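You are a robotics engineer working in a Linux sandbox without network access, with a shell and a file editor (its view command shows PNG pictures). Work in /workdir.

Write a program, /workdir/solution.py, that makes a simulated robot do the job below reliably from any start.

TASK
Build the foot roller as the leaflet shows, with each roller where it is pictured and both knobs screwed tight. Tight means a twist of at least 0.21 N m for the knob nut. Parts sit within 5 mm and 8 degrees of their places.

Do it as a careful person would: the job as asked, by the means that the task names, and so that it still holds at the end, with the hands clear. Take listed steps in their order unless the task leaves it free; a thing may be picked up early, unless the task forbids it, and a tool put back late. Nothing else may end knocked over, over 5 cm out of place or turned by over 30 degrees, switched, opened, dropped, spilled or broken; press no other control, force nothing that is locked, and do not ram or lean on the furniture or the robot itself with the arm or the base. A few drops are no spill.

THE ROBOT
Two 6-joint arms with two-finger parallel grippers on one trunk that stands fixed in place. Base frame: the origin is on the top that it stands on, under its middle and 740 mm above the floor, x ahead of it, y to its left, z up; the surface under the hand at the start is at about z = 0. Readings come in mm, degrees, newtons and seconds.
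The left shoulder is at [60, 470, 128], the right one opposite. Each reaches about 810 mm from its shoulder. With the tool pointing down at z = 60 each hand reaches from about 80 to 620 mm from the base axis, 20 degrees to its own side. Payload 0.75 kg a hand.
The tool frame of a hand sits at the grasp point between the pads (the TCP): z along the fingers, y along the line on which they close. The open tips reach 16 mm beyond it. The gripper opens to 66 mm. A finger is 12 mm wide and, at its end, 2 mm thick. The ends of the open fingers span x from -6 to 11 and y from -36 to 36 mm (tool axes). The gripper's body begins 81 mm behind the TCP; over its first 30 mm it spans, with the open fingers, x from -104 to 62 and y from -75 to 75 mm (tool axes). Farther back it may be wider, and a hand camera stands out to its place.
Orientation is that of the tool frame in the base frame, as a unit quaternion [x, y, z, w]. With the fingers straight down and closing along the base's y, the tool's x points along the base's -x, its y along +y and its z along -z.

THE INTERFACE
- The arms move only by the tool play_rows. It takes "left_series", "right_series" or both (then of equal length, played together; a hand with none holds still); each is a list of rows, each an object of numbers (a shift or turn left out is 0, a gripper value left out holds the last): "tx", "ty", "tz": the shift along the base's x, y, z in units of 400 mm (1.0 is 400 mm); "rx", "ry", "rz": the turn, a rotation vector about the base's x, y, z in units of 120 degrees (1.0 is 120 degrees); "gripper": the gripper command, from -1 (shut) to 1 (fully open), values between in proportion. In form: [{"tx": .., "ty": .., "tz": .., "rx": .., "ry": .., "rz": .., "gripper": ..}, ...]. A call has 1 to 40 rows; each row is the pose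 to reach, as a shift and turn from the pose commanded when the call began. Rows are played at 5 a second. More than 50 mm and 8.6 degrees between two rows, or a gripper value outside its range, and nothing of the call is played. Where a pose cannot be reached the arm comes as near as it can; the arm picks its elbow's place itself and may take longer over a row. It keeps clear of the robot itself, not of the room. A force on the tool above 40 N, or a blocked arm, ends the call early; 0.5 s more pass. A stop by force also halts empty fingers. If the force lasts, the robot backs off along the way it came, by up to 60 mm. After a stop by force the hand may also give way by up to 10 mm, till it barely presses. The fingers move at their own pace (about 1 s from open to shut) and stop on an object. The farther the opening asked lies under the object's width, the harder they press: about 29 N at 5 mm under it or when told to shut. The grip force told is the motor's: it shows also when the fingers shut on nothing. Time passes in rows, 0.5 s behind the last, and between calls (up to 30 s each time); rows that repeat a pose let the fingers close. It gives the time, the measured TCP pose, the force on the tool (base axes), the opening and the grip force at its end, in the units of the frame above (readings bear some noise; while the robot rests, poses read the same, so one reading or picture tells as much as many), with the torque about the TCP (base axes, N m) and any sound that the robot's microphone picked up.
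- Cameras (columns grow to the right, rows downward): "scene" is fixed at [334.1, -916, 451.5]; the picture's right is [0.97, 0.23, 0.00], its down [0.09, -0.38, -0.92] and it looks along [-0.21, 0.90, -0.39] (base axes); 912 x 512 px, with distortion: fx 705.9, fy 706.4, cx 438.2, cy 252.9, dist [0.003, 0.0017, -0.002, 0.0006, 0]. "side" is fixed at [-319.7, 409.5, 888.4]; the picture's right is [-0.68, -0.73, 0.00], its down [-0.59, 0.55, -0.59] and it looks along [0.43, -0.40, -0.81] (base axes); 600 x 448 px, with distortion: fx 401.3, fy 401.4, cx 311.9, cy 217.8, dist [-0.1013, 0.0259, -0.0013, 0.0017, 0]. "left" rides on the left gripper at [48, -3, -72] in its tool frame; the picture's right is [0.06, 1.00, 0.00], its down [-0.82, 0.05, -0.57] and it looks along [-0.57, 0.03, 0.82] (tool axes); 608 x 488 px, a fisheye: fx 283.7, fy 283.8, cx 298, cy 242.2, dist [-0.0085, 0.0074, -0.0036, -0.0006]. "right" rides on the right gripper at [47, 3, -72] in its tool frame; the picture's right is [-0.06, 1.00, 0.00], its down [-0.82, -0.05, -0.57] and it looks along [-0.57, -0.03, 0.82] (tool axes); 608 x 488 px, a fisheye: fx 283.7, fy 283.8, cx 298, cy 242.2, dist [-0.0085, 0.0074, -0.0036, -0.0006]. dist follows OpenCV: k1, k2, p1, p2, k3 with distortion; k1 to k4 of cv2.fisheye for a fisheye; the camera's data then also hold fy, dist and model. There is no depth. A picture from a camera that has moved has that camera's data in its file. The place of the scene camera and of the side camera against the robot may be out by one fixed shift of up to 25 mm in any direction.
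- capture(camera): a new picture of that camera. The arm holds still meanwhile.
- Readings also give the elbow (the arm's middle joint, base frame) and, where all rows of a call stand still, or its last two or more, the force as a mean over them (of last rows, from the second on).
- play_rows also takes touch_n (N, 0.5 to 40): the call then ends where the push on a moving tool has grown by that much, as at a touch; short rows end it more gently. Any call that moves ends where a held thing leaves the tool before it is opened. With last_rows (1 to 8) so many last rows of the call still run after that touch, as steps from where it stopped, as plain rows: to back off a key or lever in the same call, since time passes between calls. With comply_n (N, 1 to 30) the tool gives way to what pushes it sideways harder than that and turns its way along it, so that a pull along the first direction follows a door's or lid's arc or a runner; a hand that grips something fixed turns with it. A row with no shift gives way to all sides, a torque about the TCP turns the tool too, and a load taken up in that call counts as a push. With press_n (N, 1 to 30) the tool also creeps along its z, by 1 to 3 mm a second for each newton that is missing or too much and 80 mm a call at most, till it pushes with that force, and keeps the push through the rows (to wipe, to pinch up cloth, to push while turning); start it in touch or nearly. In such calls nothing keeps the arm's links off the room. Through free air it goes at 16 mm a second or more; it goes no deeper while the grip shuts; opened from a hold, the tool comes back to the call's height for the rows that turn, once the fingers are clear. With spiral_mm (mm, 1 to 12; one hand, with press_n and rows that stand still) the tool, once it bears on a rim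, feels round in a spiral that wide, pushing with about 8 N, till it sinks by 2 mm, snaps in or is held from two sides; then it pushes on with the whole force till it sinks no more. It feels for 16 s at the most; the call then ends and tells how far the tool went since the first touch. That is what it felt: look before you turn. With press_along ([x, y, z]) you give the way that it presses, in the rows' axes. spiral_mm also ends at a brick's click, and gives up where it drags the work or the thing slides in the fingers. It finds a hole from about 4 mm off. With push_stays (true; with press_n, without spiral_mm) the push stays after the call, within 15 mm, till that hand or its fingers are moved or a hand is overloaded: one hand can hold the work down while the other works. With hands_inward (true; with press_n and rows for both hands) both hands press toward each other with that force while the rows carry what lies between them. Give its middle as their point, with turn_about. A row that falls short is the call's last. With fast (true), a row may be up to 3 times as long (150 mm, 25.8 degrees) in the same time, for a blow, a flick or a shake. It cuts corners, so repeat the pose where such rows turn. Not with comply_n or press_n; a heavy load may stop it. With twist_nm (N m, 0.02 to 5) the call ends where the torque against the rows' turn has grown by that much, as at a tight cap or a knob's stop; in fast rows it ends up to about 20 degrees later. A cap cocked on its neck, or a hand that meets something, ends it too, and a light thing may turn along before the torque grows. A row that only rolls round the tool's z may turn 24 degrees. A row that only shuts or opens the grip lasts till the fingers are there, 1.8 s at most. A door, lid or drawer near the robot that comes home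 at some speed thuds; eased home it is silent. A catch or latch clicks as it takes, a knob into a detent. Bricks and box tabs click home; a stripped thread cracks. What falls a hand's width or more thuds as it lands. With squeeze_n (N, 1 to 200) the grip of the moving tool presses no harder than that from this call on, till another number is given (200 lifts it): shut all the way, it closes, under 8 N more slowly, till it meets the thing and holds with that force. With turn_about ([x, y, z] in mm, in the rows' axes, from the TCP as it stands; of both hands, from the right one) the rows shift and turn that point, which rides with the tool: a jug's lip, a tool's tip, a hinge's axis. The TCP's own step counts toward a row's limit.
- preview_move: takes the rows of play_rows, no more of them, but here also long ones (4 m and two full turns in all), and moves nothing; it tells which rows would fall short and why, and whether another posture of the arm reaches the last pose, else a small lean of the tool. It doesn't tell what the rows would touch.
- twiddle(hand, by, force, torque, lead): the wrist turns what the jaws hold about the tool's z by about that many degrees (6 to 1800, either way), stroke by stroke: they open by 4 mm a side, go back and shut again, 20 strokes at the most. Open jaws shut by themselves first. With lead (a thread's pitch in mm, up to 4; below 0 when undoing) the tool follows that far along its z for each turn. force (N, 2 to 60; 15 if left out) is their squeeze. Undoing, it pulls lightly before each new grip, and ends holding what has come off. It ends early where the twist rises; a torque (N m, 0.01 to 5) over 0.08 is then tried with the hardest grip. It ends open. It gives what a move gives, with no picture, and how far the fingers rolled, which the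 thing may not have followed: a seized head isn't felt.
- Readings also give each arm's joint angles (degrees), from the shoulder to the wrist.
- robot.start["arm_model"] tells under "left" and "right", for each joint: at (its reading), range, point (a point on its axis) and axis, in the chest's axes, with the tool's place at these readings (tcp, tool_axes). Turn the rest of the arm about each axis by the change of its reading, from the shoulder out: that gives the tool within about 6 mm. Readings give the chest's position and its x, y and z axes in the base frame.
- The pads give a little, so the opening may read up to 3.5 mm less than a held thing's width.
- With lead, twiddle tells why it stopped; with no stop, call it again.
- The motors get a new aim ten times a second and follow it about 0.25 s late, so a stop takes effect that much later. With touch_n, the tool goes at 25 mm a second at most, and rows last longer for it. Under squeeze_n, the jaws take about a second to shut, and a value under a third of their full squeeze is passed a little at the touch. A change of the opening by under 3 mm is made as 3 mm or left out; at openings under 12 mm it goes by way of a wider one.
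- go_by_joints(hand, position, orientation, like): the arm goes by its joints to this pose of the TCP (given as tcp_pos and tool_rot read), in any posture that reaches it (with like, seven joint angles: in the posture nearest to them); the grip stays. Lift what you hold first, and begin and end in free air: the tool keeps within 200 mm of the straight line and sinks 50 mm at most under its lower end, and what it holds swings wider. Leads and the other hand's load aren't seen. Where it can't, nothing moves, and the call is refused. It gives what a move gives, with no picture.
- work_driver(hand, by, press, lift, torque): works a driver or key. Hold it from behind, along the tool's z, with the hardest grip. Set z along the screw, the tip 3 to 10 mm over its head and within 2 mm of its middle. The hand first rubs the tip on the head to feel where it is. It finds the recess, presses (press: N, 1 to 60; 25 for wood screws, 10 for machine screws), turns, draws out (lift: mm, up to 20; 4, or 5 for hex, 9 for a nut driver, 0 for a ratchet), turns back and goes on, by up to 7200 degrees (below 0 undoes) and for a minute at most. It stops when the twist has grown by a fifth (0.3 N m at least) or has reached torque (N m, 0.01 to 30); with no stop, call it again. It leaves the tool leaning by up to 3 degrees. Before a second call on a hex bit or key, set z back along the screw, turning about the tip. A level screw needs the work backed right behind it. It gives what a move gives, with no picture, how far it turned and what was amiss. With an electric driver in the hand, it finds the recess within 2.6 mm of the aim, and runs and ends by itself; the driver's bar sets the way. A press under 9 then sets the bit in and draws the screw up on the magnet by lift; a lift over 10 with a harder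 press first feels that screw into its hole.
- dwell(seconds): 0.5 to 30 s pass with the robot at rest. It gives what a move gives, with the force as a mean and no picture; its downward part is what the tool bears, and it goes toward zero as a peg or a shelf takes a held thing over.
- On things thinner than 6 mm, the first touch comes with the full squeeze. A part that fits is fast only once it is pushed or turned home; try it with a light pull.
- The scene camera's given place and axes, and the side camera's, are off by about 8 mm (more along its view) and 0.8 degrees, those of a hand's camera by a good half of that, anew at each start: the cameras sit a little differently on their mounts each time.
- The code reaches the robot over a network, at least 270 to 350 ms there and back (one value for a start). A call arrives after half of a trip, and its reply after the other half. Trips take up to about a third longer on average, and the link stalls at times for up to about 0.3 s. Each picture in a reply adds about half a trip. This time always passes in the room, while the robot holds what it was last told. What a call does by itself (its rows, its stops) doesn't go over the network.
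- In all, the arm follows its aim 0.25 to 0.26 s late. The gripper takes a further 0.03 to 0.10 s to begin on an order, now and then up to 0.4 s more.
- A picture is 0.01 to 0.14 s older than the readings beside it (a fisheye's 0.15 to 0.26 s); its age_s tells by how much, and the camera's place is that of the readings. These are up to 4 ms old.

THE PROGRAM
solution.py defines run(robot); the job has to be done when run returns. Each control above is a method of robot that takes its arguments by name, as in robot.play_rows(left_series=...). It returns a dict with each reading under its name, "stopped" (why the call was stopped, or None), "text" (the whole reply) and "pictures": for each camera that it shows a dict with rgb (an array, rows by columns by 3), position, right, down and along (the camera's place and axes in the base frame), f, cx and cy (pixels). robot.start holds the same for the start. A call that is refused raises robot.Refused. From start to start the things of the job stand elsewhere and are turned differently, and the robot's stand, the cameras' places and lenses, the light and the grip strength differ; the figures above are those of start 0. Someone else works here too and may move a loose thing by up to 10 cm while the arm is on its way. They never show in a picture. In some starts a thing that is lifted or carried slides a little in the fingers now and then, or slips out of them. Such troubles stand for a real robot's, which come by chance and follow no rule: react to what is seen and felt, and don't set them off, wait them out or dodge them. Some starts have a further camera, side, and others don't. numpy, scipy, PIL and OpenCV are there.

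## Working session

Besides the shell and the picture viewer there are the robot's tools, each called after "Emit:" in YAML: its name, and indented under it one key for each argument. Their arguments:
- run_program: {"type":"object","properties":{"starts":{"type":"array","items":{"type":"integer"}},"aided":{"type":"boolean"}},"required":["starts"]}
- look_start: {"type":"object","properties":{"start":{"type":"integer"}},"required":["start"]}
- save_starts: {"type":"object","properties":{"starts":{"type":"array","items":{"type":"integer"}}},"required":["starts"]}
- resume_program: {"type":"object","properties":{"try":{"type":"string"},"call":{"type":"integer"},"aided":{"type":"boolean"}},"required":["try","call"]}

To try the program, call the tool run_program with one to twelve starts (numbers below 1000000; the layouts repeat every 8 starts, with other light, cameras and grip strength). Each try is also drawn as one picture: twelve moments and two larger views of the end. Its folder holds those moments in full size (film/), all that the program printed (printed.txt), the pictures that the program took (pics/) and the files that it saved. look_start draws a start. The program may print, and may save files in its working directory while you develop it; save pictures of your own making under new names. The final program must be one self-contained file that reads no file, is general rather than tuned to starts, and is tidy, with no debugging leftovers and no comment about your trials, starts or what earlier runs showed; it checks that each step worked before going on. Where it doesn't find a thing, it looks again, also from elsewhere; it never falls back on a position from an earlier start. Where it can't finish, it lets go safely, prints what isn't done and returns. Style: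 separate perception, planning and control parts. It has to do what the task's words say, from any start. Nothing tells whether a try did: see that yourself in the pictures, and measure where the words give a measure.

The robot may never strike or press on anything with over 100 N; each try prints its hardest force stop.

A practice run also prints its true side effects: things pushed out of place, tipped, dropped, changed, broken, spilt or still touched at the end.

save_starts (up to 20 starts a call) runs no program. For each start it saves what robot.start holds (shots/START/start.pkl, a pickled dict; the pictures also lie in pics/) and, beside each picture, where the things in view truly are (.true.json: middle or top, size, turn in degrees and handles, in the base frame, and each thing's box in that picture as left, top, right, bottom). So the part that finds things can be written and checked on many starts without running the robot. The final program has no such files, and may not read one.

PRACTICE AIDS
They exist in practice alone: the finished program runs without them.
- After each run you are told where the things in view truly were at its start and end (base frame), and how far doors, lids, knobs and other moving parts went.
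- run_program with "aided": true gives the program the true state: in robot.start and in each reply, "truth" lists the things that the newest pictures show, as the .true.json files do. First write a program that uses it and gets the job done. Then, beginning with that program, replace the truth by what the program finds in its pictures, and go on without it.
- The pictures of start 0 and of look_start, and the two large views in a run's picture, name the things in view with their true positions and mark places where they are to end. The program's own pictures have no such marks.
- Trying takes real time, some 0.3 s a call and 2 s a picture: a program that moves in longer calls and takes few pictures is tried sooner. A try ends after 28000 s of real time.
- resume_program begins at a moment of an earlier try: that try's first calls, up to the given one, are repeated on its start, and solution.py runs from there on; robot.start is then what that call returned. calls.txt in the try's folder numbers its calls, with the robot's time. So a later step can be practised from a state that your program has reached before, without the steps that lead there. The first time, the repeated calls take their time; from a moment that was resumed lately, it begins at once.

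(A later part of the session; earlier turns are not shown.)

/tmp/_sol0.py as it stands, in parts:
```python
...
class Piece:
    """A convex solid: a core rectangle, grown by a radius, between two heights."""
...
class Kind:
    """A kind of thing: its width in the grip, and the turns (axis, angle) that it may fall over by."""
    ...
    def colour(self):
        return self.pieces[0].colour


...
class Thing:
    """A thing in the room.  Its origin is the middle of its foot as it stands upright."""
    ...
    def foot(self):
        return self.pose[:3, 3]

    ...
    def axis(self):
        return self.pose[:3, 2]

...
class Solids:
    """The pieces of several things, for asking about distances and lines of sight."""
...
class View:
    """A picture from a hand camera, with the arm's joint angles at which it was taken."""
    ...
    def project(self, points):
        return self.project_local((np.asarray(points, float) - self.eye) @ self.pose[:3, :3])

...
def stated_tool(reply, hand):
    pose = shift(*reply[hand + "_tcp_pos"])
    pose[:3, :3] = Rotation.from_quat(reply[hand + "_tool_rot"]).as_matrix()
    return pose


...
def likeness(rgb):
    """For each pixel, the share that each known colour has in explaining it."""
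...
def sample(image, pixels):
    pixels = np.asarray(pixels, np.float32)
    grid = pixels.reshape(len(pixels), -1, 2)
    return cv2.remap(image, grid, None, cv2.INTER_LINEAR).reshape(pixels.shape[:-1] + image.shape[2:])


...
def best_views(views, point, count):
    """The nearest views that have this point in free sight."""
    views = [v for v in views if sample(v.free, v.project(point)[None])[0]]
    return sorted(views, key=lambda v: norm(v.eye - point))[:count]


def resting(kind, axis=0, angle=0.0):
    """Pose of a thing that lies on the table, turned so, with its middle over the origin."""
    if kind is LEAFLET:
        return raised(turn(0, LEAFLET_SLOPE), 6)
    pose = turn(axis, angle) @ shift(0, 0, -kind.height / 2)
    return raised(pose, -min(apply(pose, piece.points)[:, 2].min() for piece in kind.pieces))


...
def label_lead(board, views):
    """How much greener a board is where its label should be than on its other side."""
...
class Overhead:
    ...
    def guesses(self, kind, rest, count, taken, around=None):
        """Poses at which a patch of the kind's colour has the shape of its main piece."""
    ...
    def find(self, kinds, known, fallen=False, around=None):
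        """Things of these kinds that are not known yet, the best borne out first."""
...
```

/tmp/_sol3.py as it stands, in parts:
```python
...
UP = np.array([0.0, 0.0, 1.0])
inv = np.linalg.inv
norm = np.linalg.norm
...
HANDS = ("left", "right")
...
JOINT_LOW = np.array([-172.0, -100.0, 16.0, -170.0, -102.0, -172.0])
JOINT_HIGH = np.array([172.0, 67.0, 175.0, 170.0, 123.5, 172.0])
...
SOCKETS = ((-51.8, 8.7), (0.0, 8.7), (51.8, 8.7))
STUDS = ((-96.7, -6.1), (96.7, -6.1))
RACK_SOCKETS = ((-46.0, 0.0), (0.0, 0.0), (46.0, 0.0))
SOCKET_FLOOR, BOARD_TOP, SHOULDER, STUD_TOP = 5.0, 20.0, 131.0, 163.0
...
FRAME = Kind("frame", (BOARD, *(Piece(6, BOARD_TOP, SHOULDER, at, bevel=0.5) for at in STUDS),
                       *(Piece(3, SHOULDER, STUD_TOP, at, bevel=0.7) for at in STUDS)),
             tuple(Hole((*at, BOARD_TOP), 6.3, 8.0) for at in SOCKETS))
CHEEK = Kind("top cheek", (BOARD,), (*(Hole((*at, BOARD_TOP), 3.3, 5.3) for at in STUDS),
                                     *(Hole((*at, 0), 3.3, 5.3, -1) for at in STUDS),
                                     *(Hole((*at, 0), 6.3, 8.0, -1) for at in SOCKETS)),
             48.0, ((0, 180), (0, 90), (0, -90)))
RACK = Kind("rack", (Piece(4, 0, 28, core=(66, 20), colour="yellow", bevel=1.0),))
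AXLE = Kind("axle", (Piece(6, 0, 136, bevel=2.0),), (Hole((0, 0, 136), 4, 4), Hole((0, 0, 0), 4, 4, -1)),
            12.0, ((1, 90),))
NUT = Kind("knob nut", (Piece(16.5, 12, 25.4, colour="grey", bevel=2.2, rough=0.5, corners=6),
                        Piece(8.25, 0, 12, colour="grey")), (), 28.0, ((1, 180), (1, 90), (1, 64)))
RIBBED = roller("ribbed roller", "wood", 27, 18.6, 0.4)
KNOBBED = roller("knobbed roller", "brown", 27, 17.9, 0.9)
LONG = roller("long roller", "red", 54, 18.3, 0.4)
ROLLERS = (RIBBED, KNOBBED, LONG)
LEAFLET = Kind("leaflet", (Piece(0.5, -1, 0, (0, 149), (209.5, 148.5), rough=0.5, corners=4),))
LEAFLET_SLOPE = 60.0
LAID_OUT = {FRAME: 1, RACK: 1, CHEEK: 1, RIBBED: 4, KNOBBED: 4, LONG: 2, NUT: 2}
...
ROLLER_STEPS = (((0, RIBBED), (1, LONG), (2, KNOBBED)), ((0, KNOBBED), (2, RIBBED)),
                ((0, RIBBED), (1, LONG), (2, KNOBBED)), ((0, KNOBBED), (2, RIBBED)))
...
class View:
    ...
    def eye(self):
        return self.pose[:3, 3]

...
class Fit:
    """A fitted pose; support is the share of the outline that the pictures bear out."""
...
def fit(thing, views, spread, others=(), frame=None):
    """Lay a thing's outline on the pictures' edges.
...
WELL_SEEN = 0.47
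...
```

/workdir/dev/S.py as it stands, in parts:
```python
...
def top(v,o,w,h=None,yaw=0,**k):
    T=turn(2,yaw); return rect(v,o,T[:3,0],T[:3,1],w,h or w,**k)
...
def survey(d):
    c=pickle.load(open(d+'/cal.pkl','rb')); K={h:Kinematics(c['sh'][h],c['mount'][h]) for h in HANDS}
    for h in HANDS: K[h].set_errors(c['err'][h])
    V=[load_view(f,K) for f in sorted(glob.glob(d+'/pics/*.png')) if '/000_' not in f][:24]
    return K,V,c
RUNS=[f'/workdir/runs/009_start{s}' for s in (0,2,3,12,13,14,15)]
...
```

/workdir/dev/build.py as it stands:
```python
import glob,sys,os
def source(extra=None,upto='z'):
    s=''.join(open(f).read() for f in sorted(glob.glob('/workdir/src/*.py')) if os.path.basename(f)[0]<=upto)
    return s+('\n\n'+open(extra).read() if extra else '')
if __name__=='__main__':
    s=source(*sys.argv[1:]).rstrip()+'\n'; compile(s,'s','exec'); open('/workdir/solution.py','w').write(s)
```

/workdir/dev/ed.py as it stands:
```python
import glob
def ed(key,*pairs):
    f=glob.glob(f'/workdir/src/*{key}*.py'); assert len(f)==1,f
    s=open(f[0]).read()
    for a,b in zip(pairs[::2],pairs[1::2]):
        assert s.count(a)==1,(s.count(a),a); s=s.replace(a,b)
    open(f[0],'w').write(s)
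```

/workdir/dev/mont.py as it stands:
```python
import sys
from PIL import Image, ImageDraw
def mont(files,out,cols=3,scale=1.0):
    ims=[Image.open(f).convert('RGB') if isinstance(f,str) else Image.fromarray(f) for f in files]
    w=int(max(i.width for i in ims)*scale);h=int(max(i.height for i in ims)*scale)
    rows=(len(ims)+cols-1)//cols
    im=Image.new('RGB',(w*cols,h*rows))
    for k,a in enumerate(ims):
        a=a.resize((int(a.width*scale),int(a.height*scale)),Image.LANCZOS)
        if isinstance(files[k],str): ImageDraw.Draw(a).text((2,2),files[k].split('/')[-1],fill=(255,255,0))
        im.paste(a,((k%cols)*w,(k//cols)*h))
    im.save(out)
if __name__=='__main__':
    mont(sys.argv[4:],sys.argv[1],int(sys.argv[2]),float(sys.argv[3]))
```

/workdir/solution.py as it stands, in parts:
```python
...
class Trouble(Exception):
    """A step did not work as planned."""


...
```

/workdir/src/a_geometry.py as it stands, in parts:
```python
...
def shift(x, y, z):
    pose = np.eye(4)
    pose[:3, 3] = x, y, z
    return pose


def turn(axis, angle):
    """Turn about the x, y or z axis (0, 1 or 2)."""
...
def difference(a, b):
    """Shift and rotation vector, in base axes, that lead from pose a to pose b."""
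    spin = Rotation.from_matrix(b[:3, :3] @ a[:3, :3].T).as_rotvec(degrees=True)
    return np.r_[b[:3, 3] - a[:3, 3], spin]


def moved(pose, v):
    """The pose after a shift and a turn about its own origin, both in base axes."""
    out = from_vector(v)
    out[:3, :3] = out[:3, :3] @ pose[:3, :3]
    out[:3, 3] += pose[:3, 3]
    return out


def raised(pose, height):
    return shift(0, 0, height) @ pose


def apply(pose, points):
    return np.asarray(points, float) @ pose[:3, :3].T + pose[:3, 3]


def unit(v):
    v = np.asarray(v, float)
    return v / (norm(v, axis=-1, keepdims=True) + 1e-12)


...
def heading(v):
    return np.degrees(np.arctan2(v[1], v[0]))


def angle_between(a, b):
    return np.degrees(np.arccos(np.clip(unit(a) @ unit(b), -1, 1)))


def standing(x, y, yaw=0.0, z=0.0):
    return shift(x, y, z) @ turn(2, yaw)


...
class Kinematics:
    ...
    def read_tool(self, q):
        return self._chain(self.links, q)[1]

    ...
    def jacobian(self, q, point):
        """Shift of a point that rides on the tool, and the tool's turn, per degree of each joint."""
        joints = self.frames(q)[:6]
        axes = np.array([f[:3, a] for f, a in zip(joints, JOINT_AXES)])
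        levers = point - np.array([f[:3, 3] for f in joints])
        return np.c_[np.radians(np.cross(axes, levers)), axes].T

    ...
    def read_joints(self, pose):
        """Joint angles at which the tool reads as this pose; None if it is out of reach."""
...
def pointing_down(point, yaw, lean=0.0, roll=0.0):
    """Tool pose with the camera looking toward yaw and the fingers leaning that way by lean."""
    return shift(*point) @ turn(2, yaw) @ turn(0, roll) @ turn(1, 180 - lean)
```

```bash
cd /workdir/dev; python3 - <<'E'
from ed import ed
ed('f_find',"return turn(0, LEAFLET_SLOPE)","return raised(turn(0, LEAFLET_SLOPE), 6)",
'''        return result.support * (result.count > 30) * (colour_share(thing, views, known) > 0.35)
''','''        if result.count < 30 or colour_share(thing, views, known) < 0.35:
            return 0.0
        return result.support + (0.15 * label_lead(thing, self.views) if thing.kind in (FRAME, CHEEK) else 0)
''','''class Overhead:''','''def label_lead(board, views):
    """How much greener a board is where its label should be than on its other side."""
    sides = []
    for side in (-1, 1):
        points = apply(board.pose, [(x, 24 * side, 10) for x in (-12, 0, 12)])
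        facing = [v for v in views if side * unit(v.eye - points[1]) @ board.pose[:3, 1] > 0.15]
        shares = [likeness(sample(v.rgb, v.project(points))) for v in best_views(facing, points[1], 5)]
        sides.append(np.mean([share["green"] + share["table"] for share in shares] or [0.5]))
    return sides[0] - sides[1]


class Overhead:''','''def colour_share(thing, views, others):
    """How much of what the pictures show inside a thing's main piece has that piece's colour."""''',
'''def colour_share(thing, views, others):
    """How much of a thing's main piece has its colour in the pictures; nan if it is out of sight."""''',
"np.mean(shares) if shares else 0.0","np.mean(shares) if len(shares) > len(points) / 4 else np.nan",
"or colour_share(thing, views, known) < 0.35","or not colour_share(thing, views, known) > 0.35")
ed('d_calib',"        self.residual = np.inf\n","","        self.places = places\n","","        self.residual = [(np.sum(miss[hands == h] < 1), np.median(miss[hands == h])) for h in HANDS]\n","")
ed('b_parts','''    kind: Kind
    pose: np.ndarray
''','''    kind: Kind
    pose: np.ndarray
    carrier: "Thing" = None
''',"@dataclass(frozen=True)\nclass Kind","@dataclass(frozen=True, eq=False)\nclass Kind")
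E
cat > ../src/g_scene.py <<'E'
# ======================================================================================
# Perception: keeping track of the things
# ======================================================================================


class Scene:
    """What is known of the things on the table, on the frame and in the hand."""

    def __init__(self):
        self.things = []
        self.missing = Counter(LAID_OUT)

    def all_of(self, kind):
        return [thing for thing in self.things if thing.kind is kind]

    @property
    def frame(self):
        return self.all_of(FRAME)[0]

    def unused(self, kind):
        return [thing for thing in self.all_of(kind) if thing.carrier is not self.frame]

    def move(self, thing, pose):
        change = pose @ inv(thing.pose)
        for other in self.things:
            if thing in (other, other.carrier):
                other.pose = change @ other.pose

    def lose(self, thing):
        self.things.remove(thing)
        self.missing[thing.kind] += 1

    def take_stock(self, views, fallen):
        """Find what is missing."""
        overhead = Overhead(views)
        if not fallen and not self.all_of(LEAFLET):
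            self.things += overhead.find({LEAFLET: 1}, self.things)
        for thing in overhead.find(+self.missing, self.things, fallen):
            self.things.append(thing)
            self.missing[thing.kind] -= 1
            if thing.kind is RACK:
                self.things += [Thing(AXLE, thing.pose @ shift(*at, SOCKET_FLOOR), thing) for at in RACK_SOCKETS]

    def track(self, thing, views, play=2.5):
        """Measure a thing on the table anew, near its known place; False if it is not seen there."""
        size = norm(thing.kind.pieces[0].points, axis=1).max()
        spin = 0.0 if thing.kind in ROLLERS and thing.axis[2] > 0.9 else np.degrees(play / size)
        result = fit(thing, views, (play, play, 0.5, 0, 0, spin), self.things)
        seen = result.count >= 20 and result.support > WELL_SEEN
        if seen and not colour_share(replace(thing, pose=result.pose), views, self.beside(thing)) < 0.3:
            self.move(thing, result.pose)
            return True
        return False

    def beside(self, thing):
        return [other for other in self.things if other is not thing]

    def relocate(self, stand, views):
        """Find the frame or the rack again after it was moved, with all that it carries."""
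        known = [thing for thing in self.things if stand not in (thing, thing.carrier)]
        start, best = stand.pose, Fit(stand.pose, WELL_SEEN)
        for pose in Overhead(views).guesses(stand.kind, resting(stand.kind), 6, known, (stand.foot, 160)):
            if pose[:3, 0] @ start[:3, 0] < 0:
                pose = pose @ turn(2, 180)
            self.move(stand, raised(pose, start[2, 3]))
            for play in (8, 4, 2):
                result = fit(stand, best_views(views, stand.foot, 6), (play, play, 0, 0, 0, play / 2), self.things)
                self.move(stand, result.pose)
            if result.count > 80 and result.support > best.support:
                best = result
        self.move(stand, best.pose)
        return best.count > 0

    def review(self, views):
        """Strike off the loose things whose places are seen to be empty, and find what is missing."""
        for thing in list(self.things):
            near = [v for v in best_views(views, thing.middle, 5) if norm(v.eye - thing.foot) < 1.6 * v.eye[2]]
            if thing.carrier or thing.kind is LEAFLET or not near:
                continue
            if thing.kind in (FRAME, RACK):
                result = fit(thing, near, (2, 2, 0.5, 0, 0, 1), self.things)
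                if result.count > 80 and result.support < WELL_SEEN:
                    self.relocate(thing, views)
            elif colour_share(thing, near, self.things) < 0.45 and not self.track(thing, near):
                self.lose(thing)
        if +self.missing:
            self.take_stock(views, fallen=True)

    def track_axle(self, axle, views):
        """Measure how an axle leans in its socket."""
        pivot = axle.foot + axle.axis * 8
        upright = replace(axle, pose=shift(*pivot - 8 * UP))
        result = fit(upright, views, (0.2, 0.2, 0.2, 1.2, 1.2, 0), self.beside(axle), shift(*pivot))
        if result.count >= 15 and result.support > 0.35:
            axle.pose = result.pose
            return True
        return False

    def track_held(self, thing, view):
        """Measure how a thing sits in the fingers; it may have slid down or swung between them."""
        pivot = standing(*view.tool[:2, 3], heading(view.tool[:3, 1]) - 90, view.tool[2, 3])
        others = self.beside(thing)

        def attempt(pose):
            return fit(replace(thing, pose=pose), [view], (1.2, 0.7, 2.5, 0.7, 1.5, 0.7), others, pivot)

        best = attempt(thing.pose)
        slides = np.arange(-7, thing.top[2] - pivot[2, 3] + 16, 7)
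        for swings in ((0,), (-10, 10), (-20, 20, -35, 35)):
            tries = [attempt(pivot @ turn(1, angle) @ shift(0, 0, -slide) @ inv(pivot) @ thing.pose)
                     for slide in slides for angle in swings]
            rival = attempt(max(tries + [best], key=lambda result: result.support).pose)
            if rival.support > best.support + 0.02:
                best = rival
            if best.support > 0.55:
                break
        if best.support > 0.42:
            thing.pose = best.pose
        return best.support > 0.42


E
cat > ../src/h_plan.py <<'E'
# ======================================================================================
# Planning: clearance and routes
# ======================================================================================

FULL_OPENING = 66.0
LONGEST_SPAN = 594.0
ABOVE_ALL = STUD_TOP + 22

POLE_FOOT = Kind("pole", (Piece(54, 0, 48), Piece(40, 48, 105)))
POLE_TUBE = Kind("pole", (Piece(27, 0, 700),))
ARM_BASE = Kind("base", (Piece(105, -30, 6), Piece(68, 0, 86), Piece(10, 0, 68, (-130, 0), (55, 42))))
TURRET = Solids([Thing(Kind("turret", (Piece(20, -45, 24, core=(2, 34)),)), np.eye(4))])
UPPER_LINK = Solids([Thing(Kind("link", (Piece(20, 0, 70, core=(0, 34)), Piece(18, 70, 300, core=(0, 6)))),
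                           np.eye(4))])


class Trouble(Exception):
    """A step did not work as planned."""


def gripper_balls(opening):
    """Balls (x, y, z, radius) that fill the gripper, in tool axes."""
    rail = itertools.product((-15, 0, 15), np.linspace(-65, 65, 11), [-91], [11])
    bracket = itertools.product((-92, -74, -56, -38), (-10, 10), (-109, -123), [14])
    balls = [*rail, *bracket, (51, 0, -82, 16), *((0, 0, z, 40) for z in (-135, -165, -195, -215))]
    for z in (14.5, 10, 4, -3, -11, -20, -29, -38, -50, -62, -74):
        half, thick = (np.interp(-z, (-16, 40, 50), sizes) for sizes in ((6, 21, 24), (2, 19, 44)))
        radius = min(thick / 2, 10)
        for x in np.linspace(radius - half, half - radius, 3):
            for y in np.linspace(radius, thick - radius, 3 if thick > 20 else 1):
                balls += [(x, side * (opening / 2 + y), z, radius) for side in (-1, 1)]
    return np.array(balls, float)


def skin_balls(kind):
    """Small balls over the surface of a thing, in its own axes."""
    balls = []
    for piece in kind.pieces:
        ring = piece.points[piece.corners:2 * piece.corners, :2]
        ring = np.r_[ring, ring[:1]]
        run = np.r_[0, np.cumsum(norm(np.diff(ring, axis=0), axis=1))]
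        for stop in np.arange(0, run[-1], 9):
            for z in np.linspace(piece.low, piece.high, int((piece.high - piece.low) / 14) + 2):
                balls.append([*(np.interp(stop, run, c) for c in ring.T), z, 0.5])
    return np.array(balls)


class Room:
    """The room that one hand has among the things, with what it holds."""

    def __init__(self, kinematics, things, opening, load=None, grip=None):
        self.kinematics = kinematics
        self.balls = gripper_balls(opening)
        if load is not None:
            skin = skin_balls(load)
            self.balls = np.r_[self.balls, np.c_[apply(grip, skin[:, :3]), skin[:, 3]]]
        x, y, _ = kinematics.shoulder
        self.solids = Solids([*things, Thing(ARM_BASE, shift(x, y, 0)), Thing(ARM_BASE, shift(x, -y, 0)),
                              Thing(POLE_FOOT, np.eye(4)), Thing(POLE_TUBE, shift(0, 0, 90) @ turn(1, -20))])

    def span(self, q):
        return norm(self.kinematics.frames(q)[4][:3, 3] - self.kinematics.shoulder)

    def joints(self, pose):
        """Joint angles for a pose that is well within reach, else None."""
        q = self.kinematics.joints(pose, 2)
        if q is None or q[4] < 14 or np.any((q < JOINT_LOW + 3) | (q > JOINT_HIGH - 3)):
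            return None
        return q if self.span(q) < LONGEST_SPAN else None

    def gap(self, q):
        """The least distance between the hand and anything else."""
        if q is None:
            return -np.inf
        frames = self.kinematics.frames(q)
        points = apply(frames[6] @ inv(self.kinematics.true_mount), self.balls[:, :3])
        distance = np.min([self.solids.distance(points), 3 * points[:, 2] - 2 * self.balls[:, 3],
                           TURRET.distance(apply(inv(frames[1]), points)),
                           UPPER_LINK.distance(apply(inv(frames[1] @ turn(1, q[1])), points))], axis=0)
        return (distance - self.balls[:, 3]).min()

    def gap_at(self, pose):
        return self.gap(self.joints(pose))

    def highest(self, pose, rise):
        """The pose raised by so much, or by as much of it as the arm's reach and room allow."""
        least = min(self.gap_at(pose), 3.0)
        for height in np.r_[np.arange(10, rise, 10), rise]:
            if self.joints(raised(pose, height)) is None or self.gap_at(raised(pose, height)) < least - 1:
                return raised(pose, max(height - 10, 0))
        return raised(pose, rise)

    def lifted(self, q, rise):
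        """A posture that much higher, with the fingers leaning outward as far as reach demands."""
        pose = raised(self.kinematics.tool(q), rise)
        for lean in (0, 12, 24, 36):
            high = self.joints(moved(pose, np.r_[0, 0, 0, -lean * turn(2, q[0])[:3, 1]]))
            if high is not None:
                return high
        return None

    def route(self, start, goal, margin=16.0):
        """Postures from start to goal, with room all along the straight ways between them."""
        weights = np.array([7.0, 7.0, 6.0, 3.5, 3.5, 1.5])
        ends = [(q, min(self.gap(q), margin) - 1.5) for q in (start, goal)]

        def roomy(q):
            return self.gap(q) > min(margin, *(gap + 0.15 * norm((q - end) * weights) for end, gap in ends))

        def passable(a, b):
            return all(roomy(q) for q in np.linspace(a, b, int(norm((a - b) * weights) / 14) + 2))

        if passable(start, goal):
            return [start, goal]
        chance = np.random.default_rng(0)
        nodes = [self.lifted(q, rise) for q in np.linspace(start, goal, 4) for rise in (25, 60, 110, 170)]
        nodes += [self.lifted(q + chance.normal(size=6) * 70 / weights, chance.uniform(0, 150))
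                  for q in np.linspace(start, goal, 40)]
        nodes = np.array([start, goal] + [q for q in nodes if q is not None and roomy(q)])
        costs = norm((nodes[:, None] - nodes) * weights, axis=2) + 40
        costs[0, 1] = np.inf
        for _ in range(150):
            before = dijkstra(costs, indices=0, return_predecessors=True)[1]
            if before[1] < 0:
                break
            way = [1]
            while way[0]:
                way.insert(0, before[way[0]])
            barred = next(((a, b) for a, b in zip(way, way[1:]) if not passable(nodes[a], nodes[b])), None)
            if barred is None:
                return list(nodes[way])
            costs[barred] = np.inf
        raise Trouble("there is no free way for the hand")


# ======================================================================================
# Planning: how to take a part and how to bring it to its place
# ======================================================================================


@dataclass(frozen=True)
class Handling:
    """How a kind of part is held and brought in.  Heights are those of its foot over the frame's."""

    hold: float      # height of the TCP over the part's foot
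    leans: tuple     # how far the fingers may lean against the part's axis, the best first
    opening: float
    mouth: float     # height at which the part meets what it goes into or onto
    hover: tuple     # where the camera sees past it: ahead, aside and above the mouth


ROLLER_LEANS = (12, 0, 22, 32, -10)
HANDLING = {AXLE: Handling(112, (15, 5, 25, 35, -8), 34, BOARD_TOP, (0, 0, 45)),
            RIBBED: Handling(21, ROLLER_LEANS, 54, SOCKET_FLOOR + AXLE.height, (26, 0, 42)),
            KNOBBED: Handling(21, ROLLER_LEANS, 54, SOCKET_FLOOR + AXLE.height, (26, 0, 42)),
            LONG: Handling(44, ROLLER_LEANS, 54, SOCKET_FLOOR + AXLE.height, (26, 0, 42)),
            CHEEK: Handling(20, (0, 10, 20, 30), FULL_OPENING, STUD_TOP, (30, 85, 35)),
            NUT: Handling(21, (0,), 46, STUD_TOP, (24, 0, 35))}
YAWS = np.arange(0.0, 360.0, 15.0)


@dataclass
class Place:
    """Where a part belongs, in the frame's axes."""

    name: str
    kind: Kind
    foot: tuple
    part: Thing = None
    done: bool = False

    def pose(self, frame, height, spin=0.0):
        return frame.pose @ standing(*self.foot[:2], spin, height)


def leaflet_places():
    """All places, in the leaflet's order."""
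    sides = ("left", "middle", "right")
    places = [Place(f"{side} axle", AXLE, (*at, SOCKET_FLOOR)) for side, at in zip(sides, SOCKETS)][::-1]
    heights = [BOARD_TOP] * 3
    for number, step in enumerate(ROLLER_STEPS, 3):
        for axle, kind in step:
            places.append(Place(f"{kind.name} of step {number}", kind, (*SOCKETS[axle], heights[axle])))
            heights[axle] += kind.height
    places.append(Place(CHEEK.name, CHEEK, (0, 0, SHOULDER)))
    return places + [Place(f"{side} knob nut", NUT, (*at, SHOULDER + BOARD_TOP))
                     for side, at in zip(sides[::2], STUDS)]


@dataclass
class Choice:
    """A way to do something, and how awkward it is."""

    cost: float = np.inf
    pose: np.ndarray = None
    hand: str = None
    thing: Thing = None
    spin: float = 0.0
    height: float = 0.0
    opening: float = 0.0


def cheapest(choices):
    return min(choices, key=lambda choice: choice.cost, default=Choice())


def strain(room, poses):
    """How awkward these tool poses are; infinite if one is out of reach or lacks room."""
    postures = [room.joints(pose) for pose in poses]
    if any(q is None for q in postures) or np.ptp([q[5] for q in postures]) > 90:
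        return np.inf
    gap, span = min(room.gap(q) for q in postures), max(room.span(q) for q in postures)
    if gap < 1.5:
        return np.inf
    return (max(11 - gap, 0) / 3) ** 2 + (max(span - 530, 0) / 35) ** 2 + (postures[0][5] / 110) ** 2


def grip_for(kind, lean):
    """Pose of an upright part in the tool's axes."""
    return inv(pointing_down((0, 0, HANDLING[kind].hold), 0, lean))


def choose_grasp(kinematics, things, thing, grip, spins):
    """The best turn of the hand about an upright thing's axis, and the opening to come with."""
    choices = []
    wide = HANDLING[thing.kind].opening
    for opening in (wide, wide - 7):
        room = Room(kinematics, [other for other in things if other is not thing], opening)
        for spin in spins:
            pose = thing.pose @ turn(2, spin) @ inv(grip)
            cost = strain(room, [raised(pose, height) for height in (0, 20, 50, 90)]) + (wide - opening) / 4
            choices.append(Choice(cost, pose, thing=thing, spin=spin, opening=opening))
        if cheapest(choices).cost < 2:
            break
    return cheapest(choices)


def hover_pose(room, tool, kind):
    """From the tool's pose at the mouth, the pose from which the camera sees the place."""
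    ahead, aside, above = HANDLING[kind].hover
    across = unit(tool[:3, 1] * (1, 1, 0))
    poses = [shift(*(ahead * np.cross(across, UP) + side * aside * across + above * UP)) @ tool
             for side in ((-1, 1) if aside else (0,))]
    return min(poses, key=lambda pose: strain(room, [pose])) if aside else poses[0]


def choose_delivery(kinematics, things, frame, place, grip):
    """The best turn of a held part about its place's axis, and how far down the hand can take it."""
    room = Room(kinematics, things, place.kind.width + 9)
    mouth, seat = HANDLING[place.kind].mouth, place.foot[2]
    choices = []
    for spin in (0.0,) if place.kind is CHEEK else YAWS:
        tool = place.pose(frame, mouth, spin) @ inv(grip)
        lowest = mouth - 24 if place.kind in ROLLERS else seat
        cost = strain(room, [raised(tool, lowest - mouth), tool, hover_pose(room, tool, place.kind)])
        while cost < np.inf and lowest > seat + 2 and room.gap_at(raised(tool, lowest - 8 - mouth)) > 8:
            lowest = max(lowest - 8, seat + 2)
        choices.append(Choice(cost + (lowest - seat) / 25, tool, spin=spin, height=lowest))
    return cheapest(choices)


def choose_fetch(kinematics, scene, place):
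    """The best hand, part and grasp for filling a place."""
    kind, leans = place.kind, HANDLING[place.kind].leans
    best = Choice()
    for lean, hand, flip in itertools.product(leans, HANDS, (0, 180) if kind is CHEEK else (0,)):
        cost, grip = ((lean - leans[0]) / 12) ** 2, grip_for(kind, lean) @ turn(2, flip)
        parts = [thing for thing in scene.unused(kind) if thing.axis[2] > 0.95
                 and norm(thing.foot - kinematics[hand].shoulder) < 720]
        if cost > best.cost or not parts:
            continue
        cost += choose_delivery(kinematics[hand], scene.things, scene.frame, place, grip).cost
        spins = {CHEEK: (0.0,), NUT: np.arange(30.0, 360.0, 60.0)}.get(kind, YAWS)
        for thing in parts:
            if cost < best.cost - 0.2:
                grasp = choose_grasp(kinematics[hand], scene.things, thing, grip, spins)
                best = cheapest([best, replace(grasp, cost=cost + grasp.cost, hand=hand)])
    return best


# Views of the table: distance and bearing from the shoulder, height, and the tool's yaw, lean and roll.
SURVEY = ((260, 10, 270, 40, -5, 0), (320, 35, 255, -50, 0, 10), (330, 55, 255, 100, 0, 0),
          (420, 58, 260, 60, 10, 0), (480, 72, 255, 10, 25, 0), (400, 80, 255, -50, 0, -5),
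          (380, 66, 260, -110, 0, 0), (300, 92, 270, -45, 5, -10), (190, 100, 255, 30, -5, 10),
          (200, 62, 280, 0, -15, -8), (260, 70, 255, 0, 30, 0), (330, 62, 320, 0, 10, 0))
AT_REST = (260, 10, 275, 0, 0, 0)


def survey_pose(kinematics, distance, bearing, z, yaw, lean, roll):
    inward = -np.sign(kinematics.shoulder[1])
    spot = kinematics.shoulder[:2] + distance * turn(2, inward * bearing)[:2, 0]
    return pointing_down((*spot, z), inward * (bearing + yaw), lean, inward * roll)


E
cat > ../src/m_arm.py <<'E'
# ======================================================================================
# Control: one arm
# ======================================================================================


class Slipped(Trouble):
    """The held part has left the fingers."""


class Arm:
    """Moves a hand to true poses, allowing for the joints' sag and friction."""

    def __init__(self, robot, hand, kinematics):
        self.robot, self.hand, self.kinematics = robot, hand, kinematics
        self.load = self.grip = None
        self.take_readings(robot.start)
        self.forget_aim()

    def take_readings(self, reply):
        self.reply = reply
        self.q = self.kinematics.read_joints(stated_tool(reply, self.hand))
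        self.opening = reply[self.hand + "_opening"]
        self.force = np.array(reply.get(self.hand + "_mean force", reply[self.hand + "_force"]))
        if self.load is not None:
            self.load.pose = self.pose @ self.grip

    def forget_aim(self):
        self.aim = self.q - self._sag_and_friction(self.q)[0]

    @property
    def pose(self):
        return self.kinematics.tool(self.q)

    @property
    def pushing(self):
        return norm(self.force) > 11

    @staticmethod
    def _sag_and_friction(q):
        """How far each joint hangs from its aim, and how far friction lets it trail either way."""
        slope = np.radians(q[1] + q[2] - 90)
        load = (0.64 * np.sin(np.radians(q[1] + 11.3)) + 0.39 * np.cos(slope)
                + 0.07 * np.cos(slope + np.radians(q[4])))
        return (np.array([0, 0.17 + 1.77 * load, 0.27, 0, 0.08, 0]),
                np.array([0.17, 0.54 + 0.8 * abs(load), 0.36, 0.15, 0.2, 0.18]))

    def play(self, aims, opening=None, **options):
        start = self.kinematics.read_tool(self.aim)
        rows = []
        for aim in aims:
            step = difference(start, self.kinematics.read_tool(aim)) / np.repeat([400, 120], 3)
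            rows.append(dict(zip(("tx", "ty", "tz", "rx", "ry", "rz"), map(float, step))))
            if opening is not None:
                rows[-1]["gripper"] = float(np.clip(2 * opening / FULL_OPENING - 1, -1, 1))
        self.take_readings(self.robot.play_rows(**{self.hand + "_series": rows}, **options))
        self.aim = np.array(aims[-1])
        if self.reply["stopped"]:
            self.forget_aim()
        if self.load is not None and self.opening < self.load.kind.width - 7:
            raise Slipped(f"the {self.load.kind.name} slipped out of the fingers")

    def follow(self, path, lead=0, rest=1, touching=False):
        """Play joint angles, one set a row.  In free air, learn from where the joints come to rest."""
        sag, friction = self._sag_and_friction(self.q)
        before = last = self.q
        slack = (self.aim - self.q + sag) / friction
        aims = []
        for q in path:
            slack = np.clip(slack + (q - last) / 0.03, -1, 1)
            if not aims:
                aims += [last - sag + friction * slack * 0.9] * lead
            sag, friction = self._sag_and_friction(q)
            aims.append(q - sag + friction * slack)
            last = q
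        aims += aims[-1:] * rest
        for k in range(0, len(aims), 40):
            self.play(aims[k:k + 40])
            if self.reply["stopped"]:
                reason = self.reply["stopped"]
                self.play([self.aim] * 3)
                raise Trouble(f"the {self.hand} arm was stopped: {reason}")
        if not touching and not self.pushing:
            sag, friction = self._sag_and_friction(self.q)
            slid = (np.abs(self.q - before) > 0.12) & (np.abs(slack) == 1)
            self.aim += 0.7 * slid * (self.q - last)
            self.aim = np.clip(self.aim, self.q - sag - friction - 0.2, self.q - sag + friction + 0.2)

    @staticmethod
    def _eased(length):
        """Shares of a way that is so many full steps long, easing in and out."""
        count = int(np.ceil(1.4 * max(length, 1)))
        shares = np.arange(1, count + 1) / count
        return shares - 0.4 * np.sin(2 * np.pi * shares) / (2 * np.pi)

    def move(self, goal, step=25.0, **options):
        """Go along a straight line, by at most one step a row."""
        start = self.pose
        way = difference(start, goal)
        shares = self._eased(max(norm(way[:3]) / step, norm(way[3:]) / 5.0))
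        path = [self.kinematics.joints(moved(start, way * share)) for share in shares]
        if any(q is None for q in path):
            raise Trouble("the way is out of reach")
        self.follow(path, **options)

    def travel(self, route):
        """Go through these postures, joint by joint in proportion."""
        fine = np.concatenate([np.linspace(a, b, 25) for a, b in zip(route, route[1:])])
        poses = [self.kinematics.read_tool(q) for q in fine]
        ways = np.array([difference(a, b) for a, b in zip(poses, poses[1:])])
        run = np.r_[0, np.cumsum(np.maximum(norm(ways[:, :3], axis=1) / 32, norm(ways[:, 3:], axis=1) / 6))]
        stops = self._eased(run[-1]) * run[-1]
        self.follow(np.array([np.interp(stops, run, joint) for joint in fine.T]).T, rest=2)

    def settle(self, goal, point=(0, 0, 0), across=0.7, height=1.5, tilt=0.9, spin=3.0, tries=6):
        """Bring a point of the tool to where the goal pose has it, moving as few joints as will do."""
        limits = np.array([across, across, height, tilt, tilt, spin])
        for attempt in range(tries + 1):
            spot = apply(self.pose, point)
            miss = np.r_[apply(goal, point) - spot, difference(self.pose, goal)[3:]] / limits
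            if max(norm(miss[:2]), abs(miss[2]), norm(miss[3:5]), abs(miss[5])) < 1:
                return True
            if attempt == tries or self.pushing:
                return False
            self.follow([self.q + self._best_step(self.kinematics.jacobian(self.q, spot) / limits[:, None], miss)])

    @staticmethod
    def _best_step(slopes, miss):
        """Joints stick and slip, so each either stays or makes a step that is worth its scatter."""
        best, best_cost = np.zeros(6), np.inf
        for chosen in itertools.product((False, True), repeat=6):
            if any(chosen):
                part = slopes[:, chosen]
                step = np.linalg.lstsq(part, miss, rcond=None)[0]
                step = np.sign(step) * np.clip(np.abs(step), 0.2, 3.0)
                cost = np.sum((part @ step - miss) ** 2) + np.sum((0.1 * part) ** 2)
                if cost < best_cost:
                    best, best_cost = np.zeros(6), cost
                    best[list(chosen)] = step
        return best

    def set_opening(self, opening):
        self.play([self.aim] * 2, opening)

    def look(self):
        picture = self.robot.capture(camera=self.hand)["pictures"][self.hand]
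        view = View(picture, self.hand, self.kinematics, self.opening)
        self.q = view.q
        if self.load is not None:
            self.load.pose = self.pose @ self.grip
        return view


E
python3 - <<'E'
from ed import ed
ed('a_geo',"import itertools\n","import itertools\nfrom collections import Counter\n","import connected_components","import connected_components, dijkstra","dataclass, field, replace","dataclass, replace")
E
python3 - <<'E'
from S import *
for d in RUNS:
    K,V,c=survey(d); sc=Scene(); sc.take_stock(V,False); pickle.dump([(t.kind.name,t.pose) for t in sc.things],open(d+'/things.pkl','wb'))
    o=d[-7:]; t0=time.time()
    for p in leaflet_places():
        c=choose_fetch(K,sc,p)
        if c.cost==np.inf: o+=f' | {p.name} NONE'; t=sc.unused(p.kind)[0]
        else:
            t=c.thing; dl=choose_delivery(K[c.hand],sc.things,sc.frame,p,inv(c.pose)@t.pose)
            o+=f' |{c.hand[0]}{angle_between(-UP,c.pose[:3,2]):.0f} c{c.cost:.0f} d{dl.height-p.foot[2]:.0f}'
        t.pose=p.pose(sc.frame,p.foot[2]); t.carrier=sc.frame
    print(o,round(time.time()-t0))
E
```

```text
_start0 |l15 c1 d0 |l15 c0 d0 |l15 c0 d0 |l12 c3 d65 |r12 c1 d33 |r0 c2 d33 |r22 c2 d22 |l22 c3 d22 |l12 c1 d11 |l12 c2 d2 |r12 c1 d11 |r22 c1 d8 |r22 c2 d8 |r0 c3 d0 |l0 c4 d0 |r0 c11 d0 6
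_start2 |r15 c0 d0 |r15 c0 d0 |r15 c0 d0 |r0 c2 d33 |r12 c1 d33 |l12 c3 d65 |l22 c3 d22 |r22 c2 d22 |r12 c1 d11 |l22 c1 d2 |l12 c0 d11 |l22 c2 d8 |r22 c1 d8 |l10 c4 d0 |r0 c6 d0 | right knob nut NONE 6
_start3 |l15 c0 d0 |l15 c0 d0 |l15 c0 d0 |l0 c3 d33 |l12 c2 d33 |r12 c3 d65 |r22 c2 d22 |l22 c2 d22 |l12 c1 d11 |r12 c1 d2 |r12 c0 d11 |r22 c2 d8 |l22 c1 d8 |r10 c3 d0 |l0 c6 d0 |r0 c6 d0 6
start12 |l15 c0 d0 |l15 c0 d0 |l15 c0 d0 |l0 c2 d33 |l12 c1 d33 |r12 c3 d65 |l22 c2 d38 |l22 c2 d22 |l12 c0 d11 |r12 c2 d2 |r12 c1 d11 |r22 c3 d8 |l22 c1 d8 |r10 c4 d0 |l0 c4 d0 | right knob nut NONE 6
start13 |r15 c0 d0 |r15 c0 d0 |r15 c0 d0 |r0 c2 d33 |r12 c2 d33 |l0 c2 d33 |l22 c2 d22 |r22 c2 d22 |r12 c1 d11 |l12 c1 d2 |l12 c0 d11 |l22 c2 d8 |r22 c1 d8 |l10 c3 d0 |r0 c4 d0 |l0 c8 d0 6
start14 |l15 c0 d0 |l15 c0 d0 |l15 c0 d0 |l0 c3 d33 |l12 c1 d33 |l12 c3 d49 |l22 c2 d38 |l12 c1 d22 |l12 c1 d11 |r22 c3 d3 |r12 c1 d11 |r32 c6 d8 |l12 c1 d8 |r20 c7 d0 |l0 c4 d0 |r0 c7 d0 6
start15 |l15 c0 d0 |l15 c0 d0 |l15 c0 d0 |l12 c3 d65 |l12 c2 d33 |r12 c3 d65 |l22 c2 d38 |l22 c2 d22 |l12 c0 d11 |r12 c1 d2 |r12 c0 d11 |r22 c2 d8 |l22 c2 d8 |r10 c3 d0 |l0 c4 d0 |r0 c7 d0 5/tmp/_sol0.py:853: RuntimeWarning: invalid value encountered in divide
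  scores.append(cv2.filter2D(share, -1, inside / inside.sum() - ring / ring.sum()))
```

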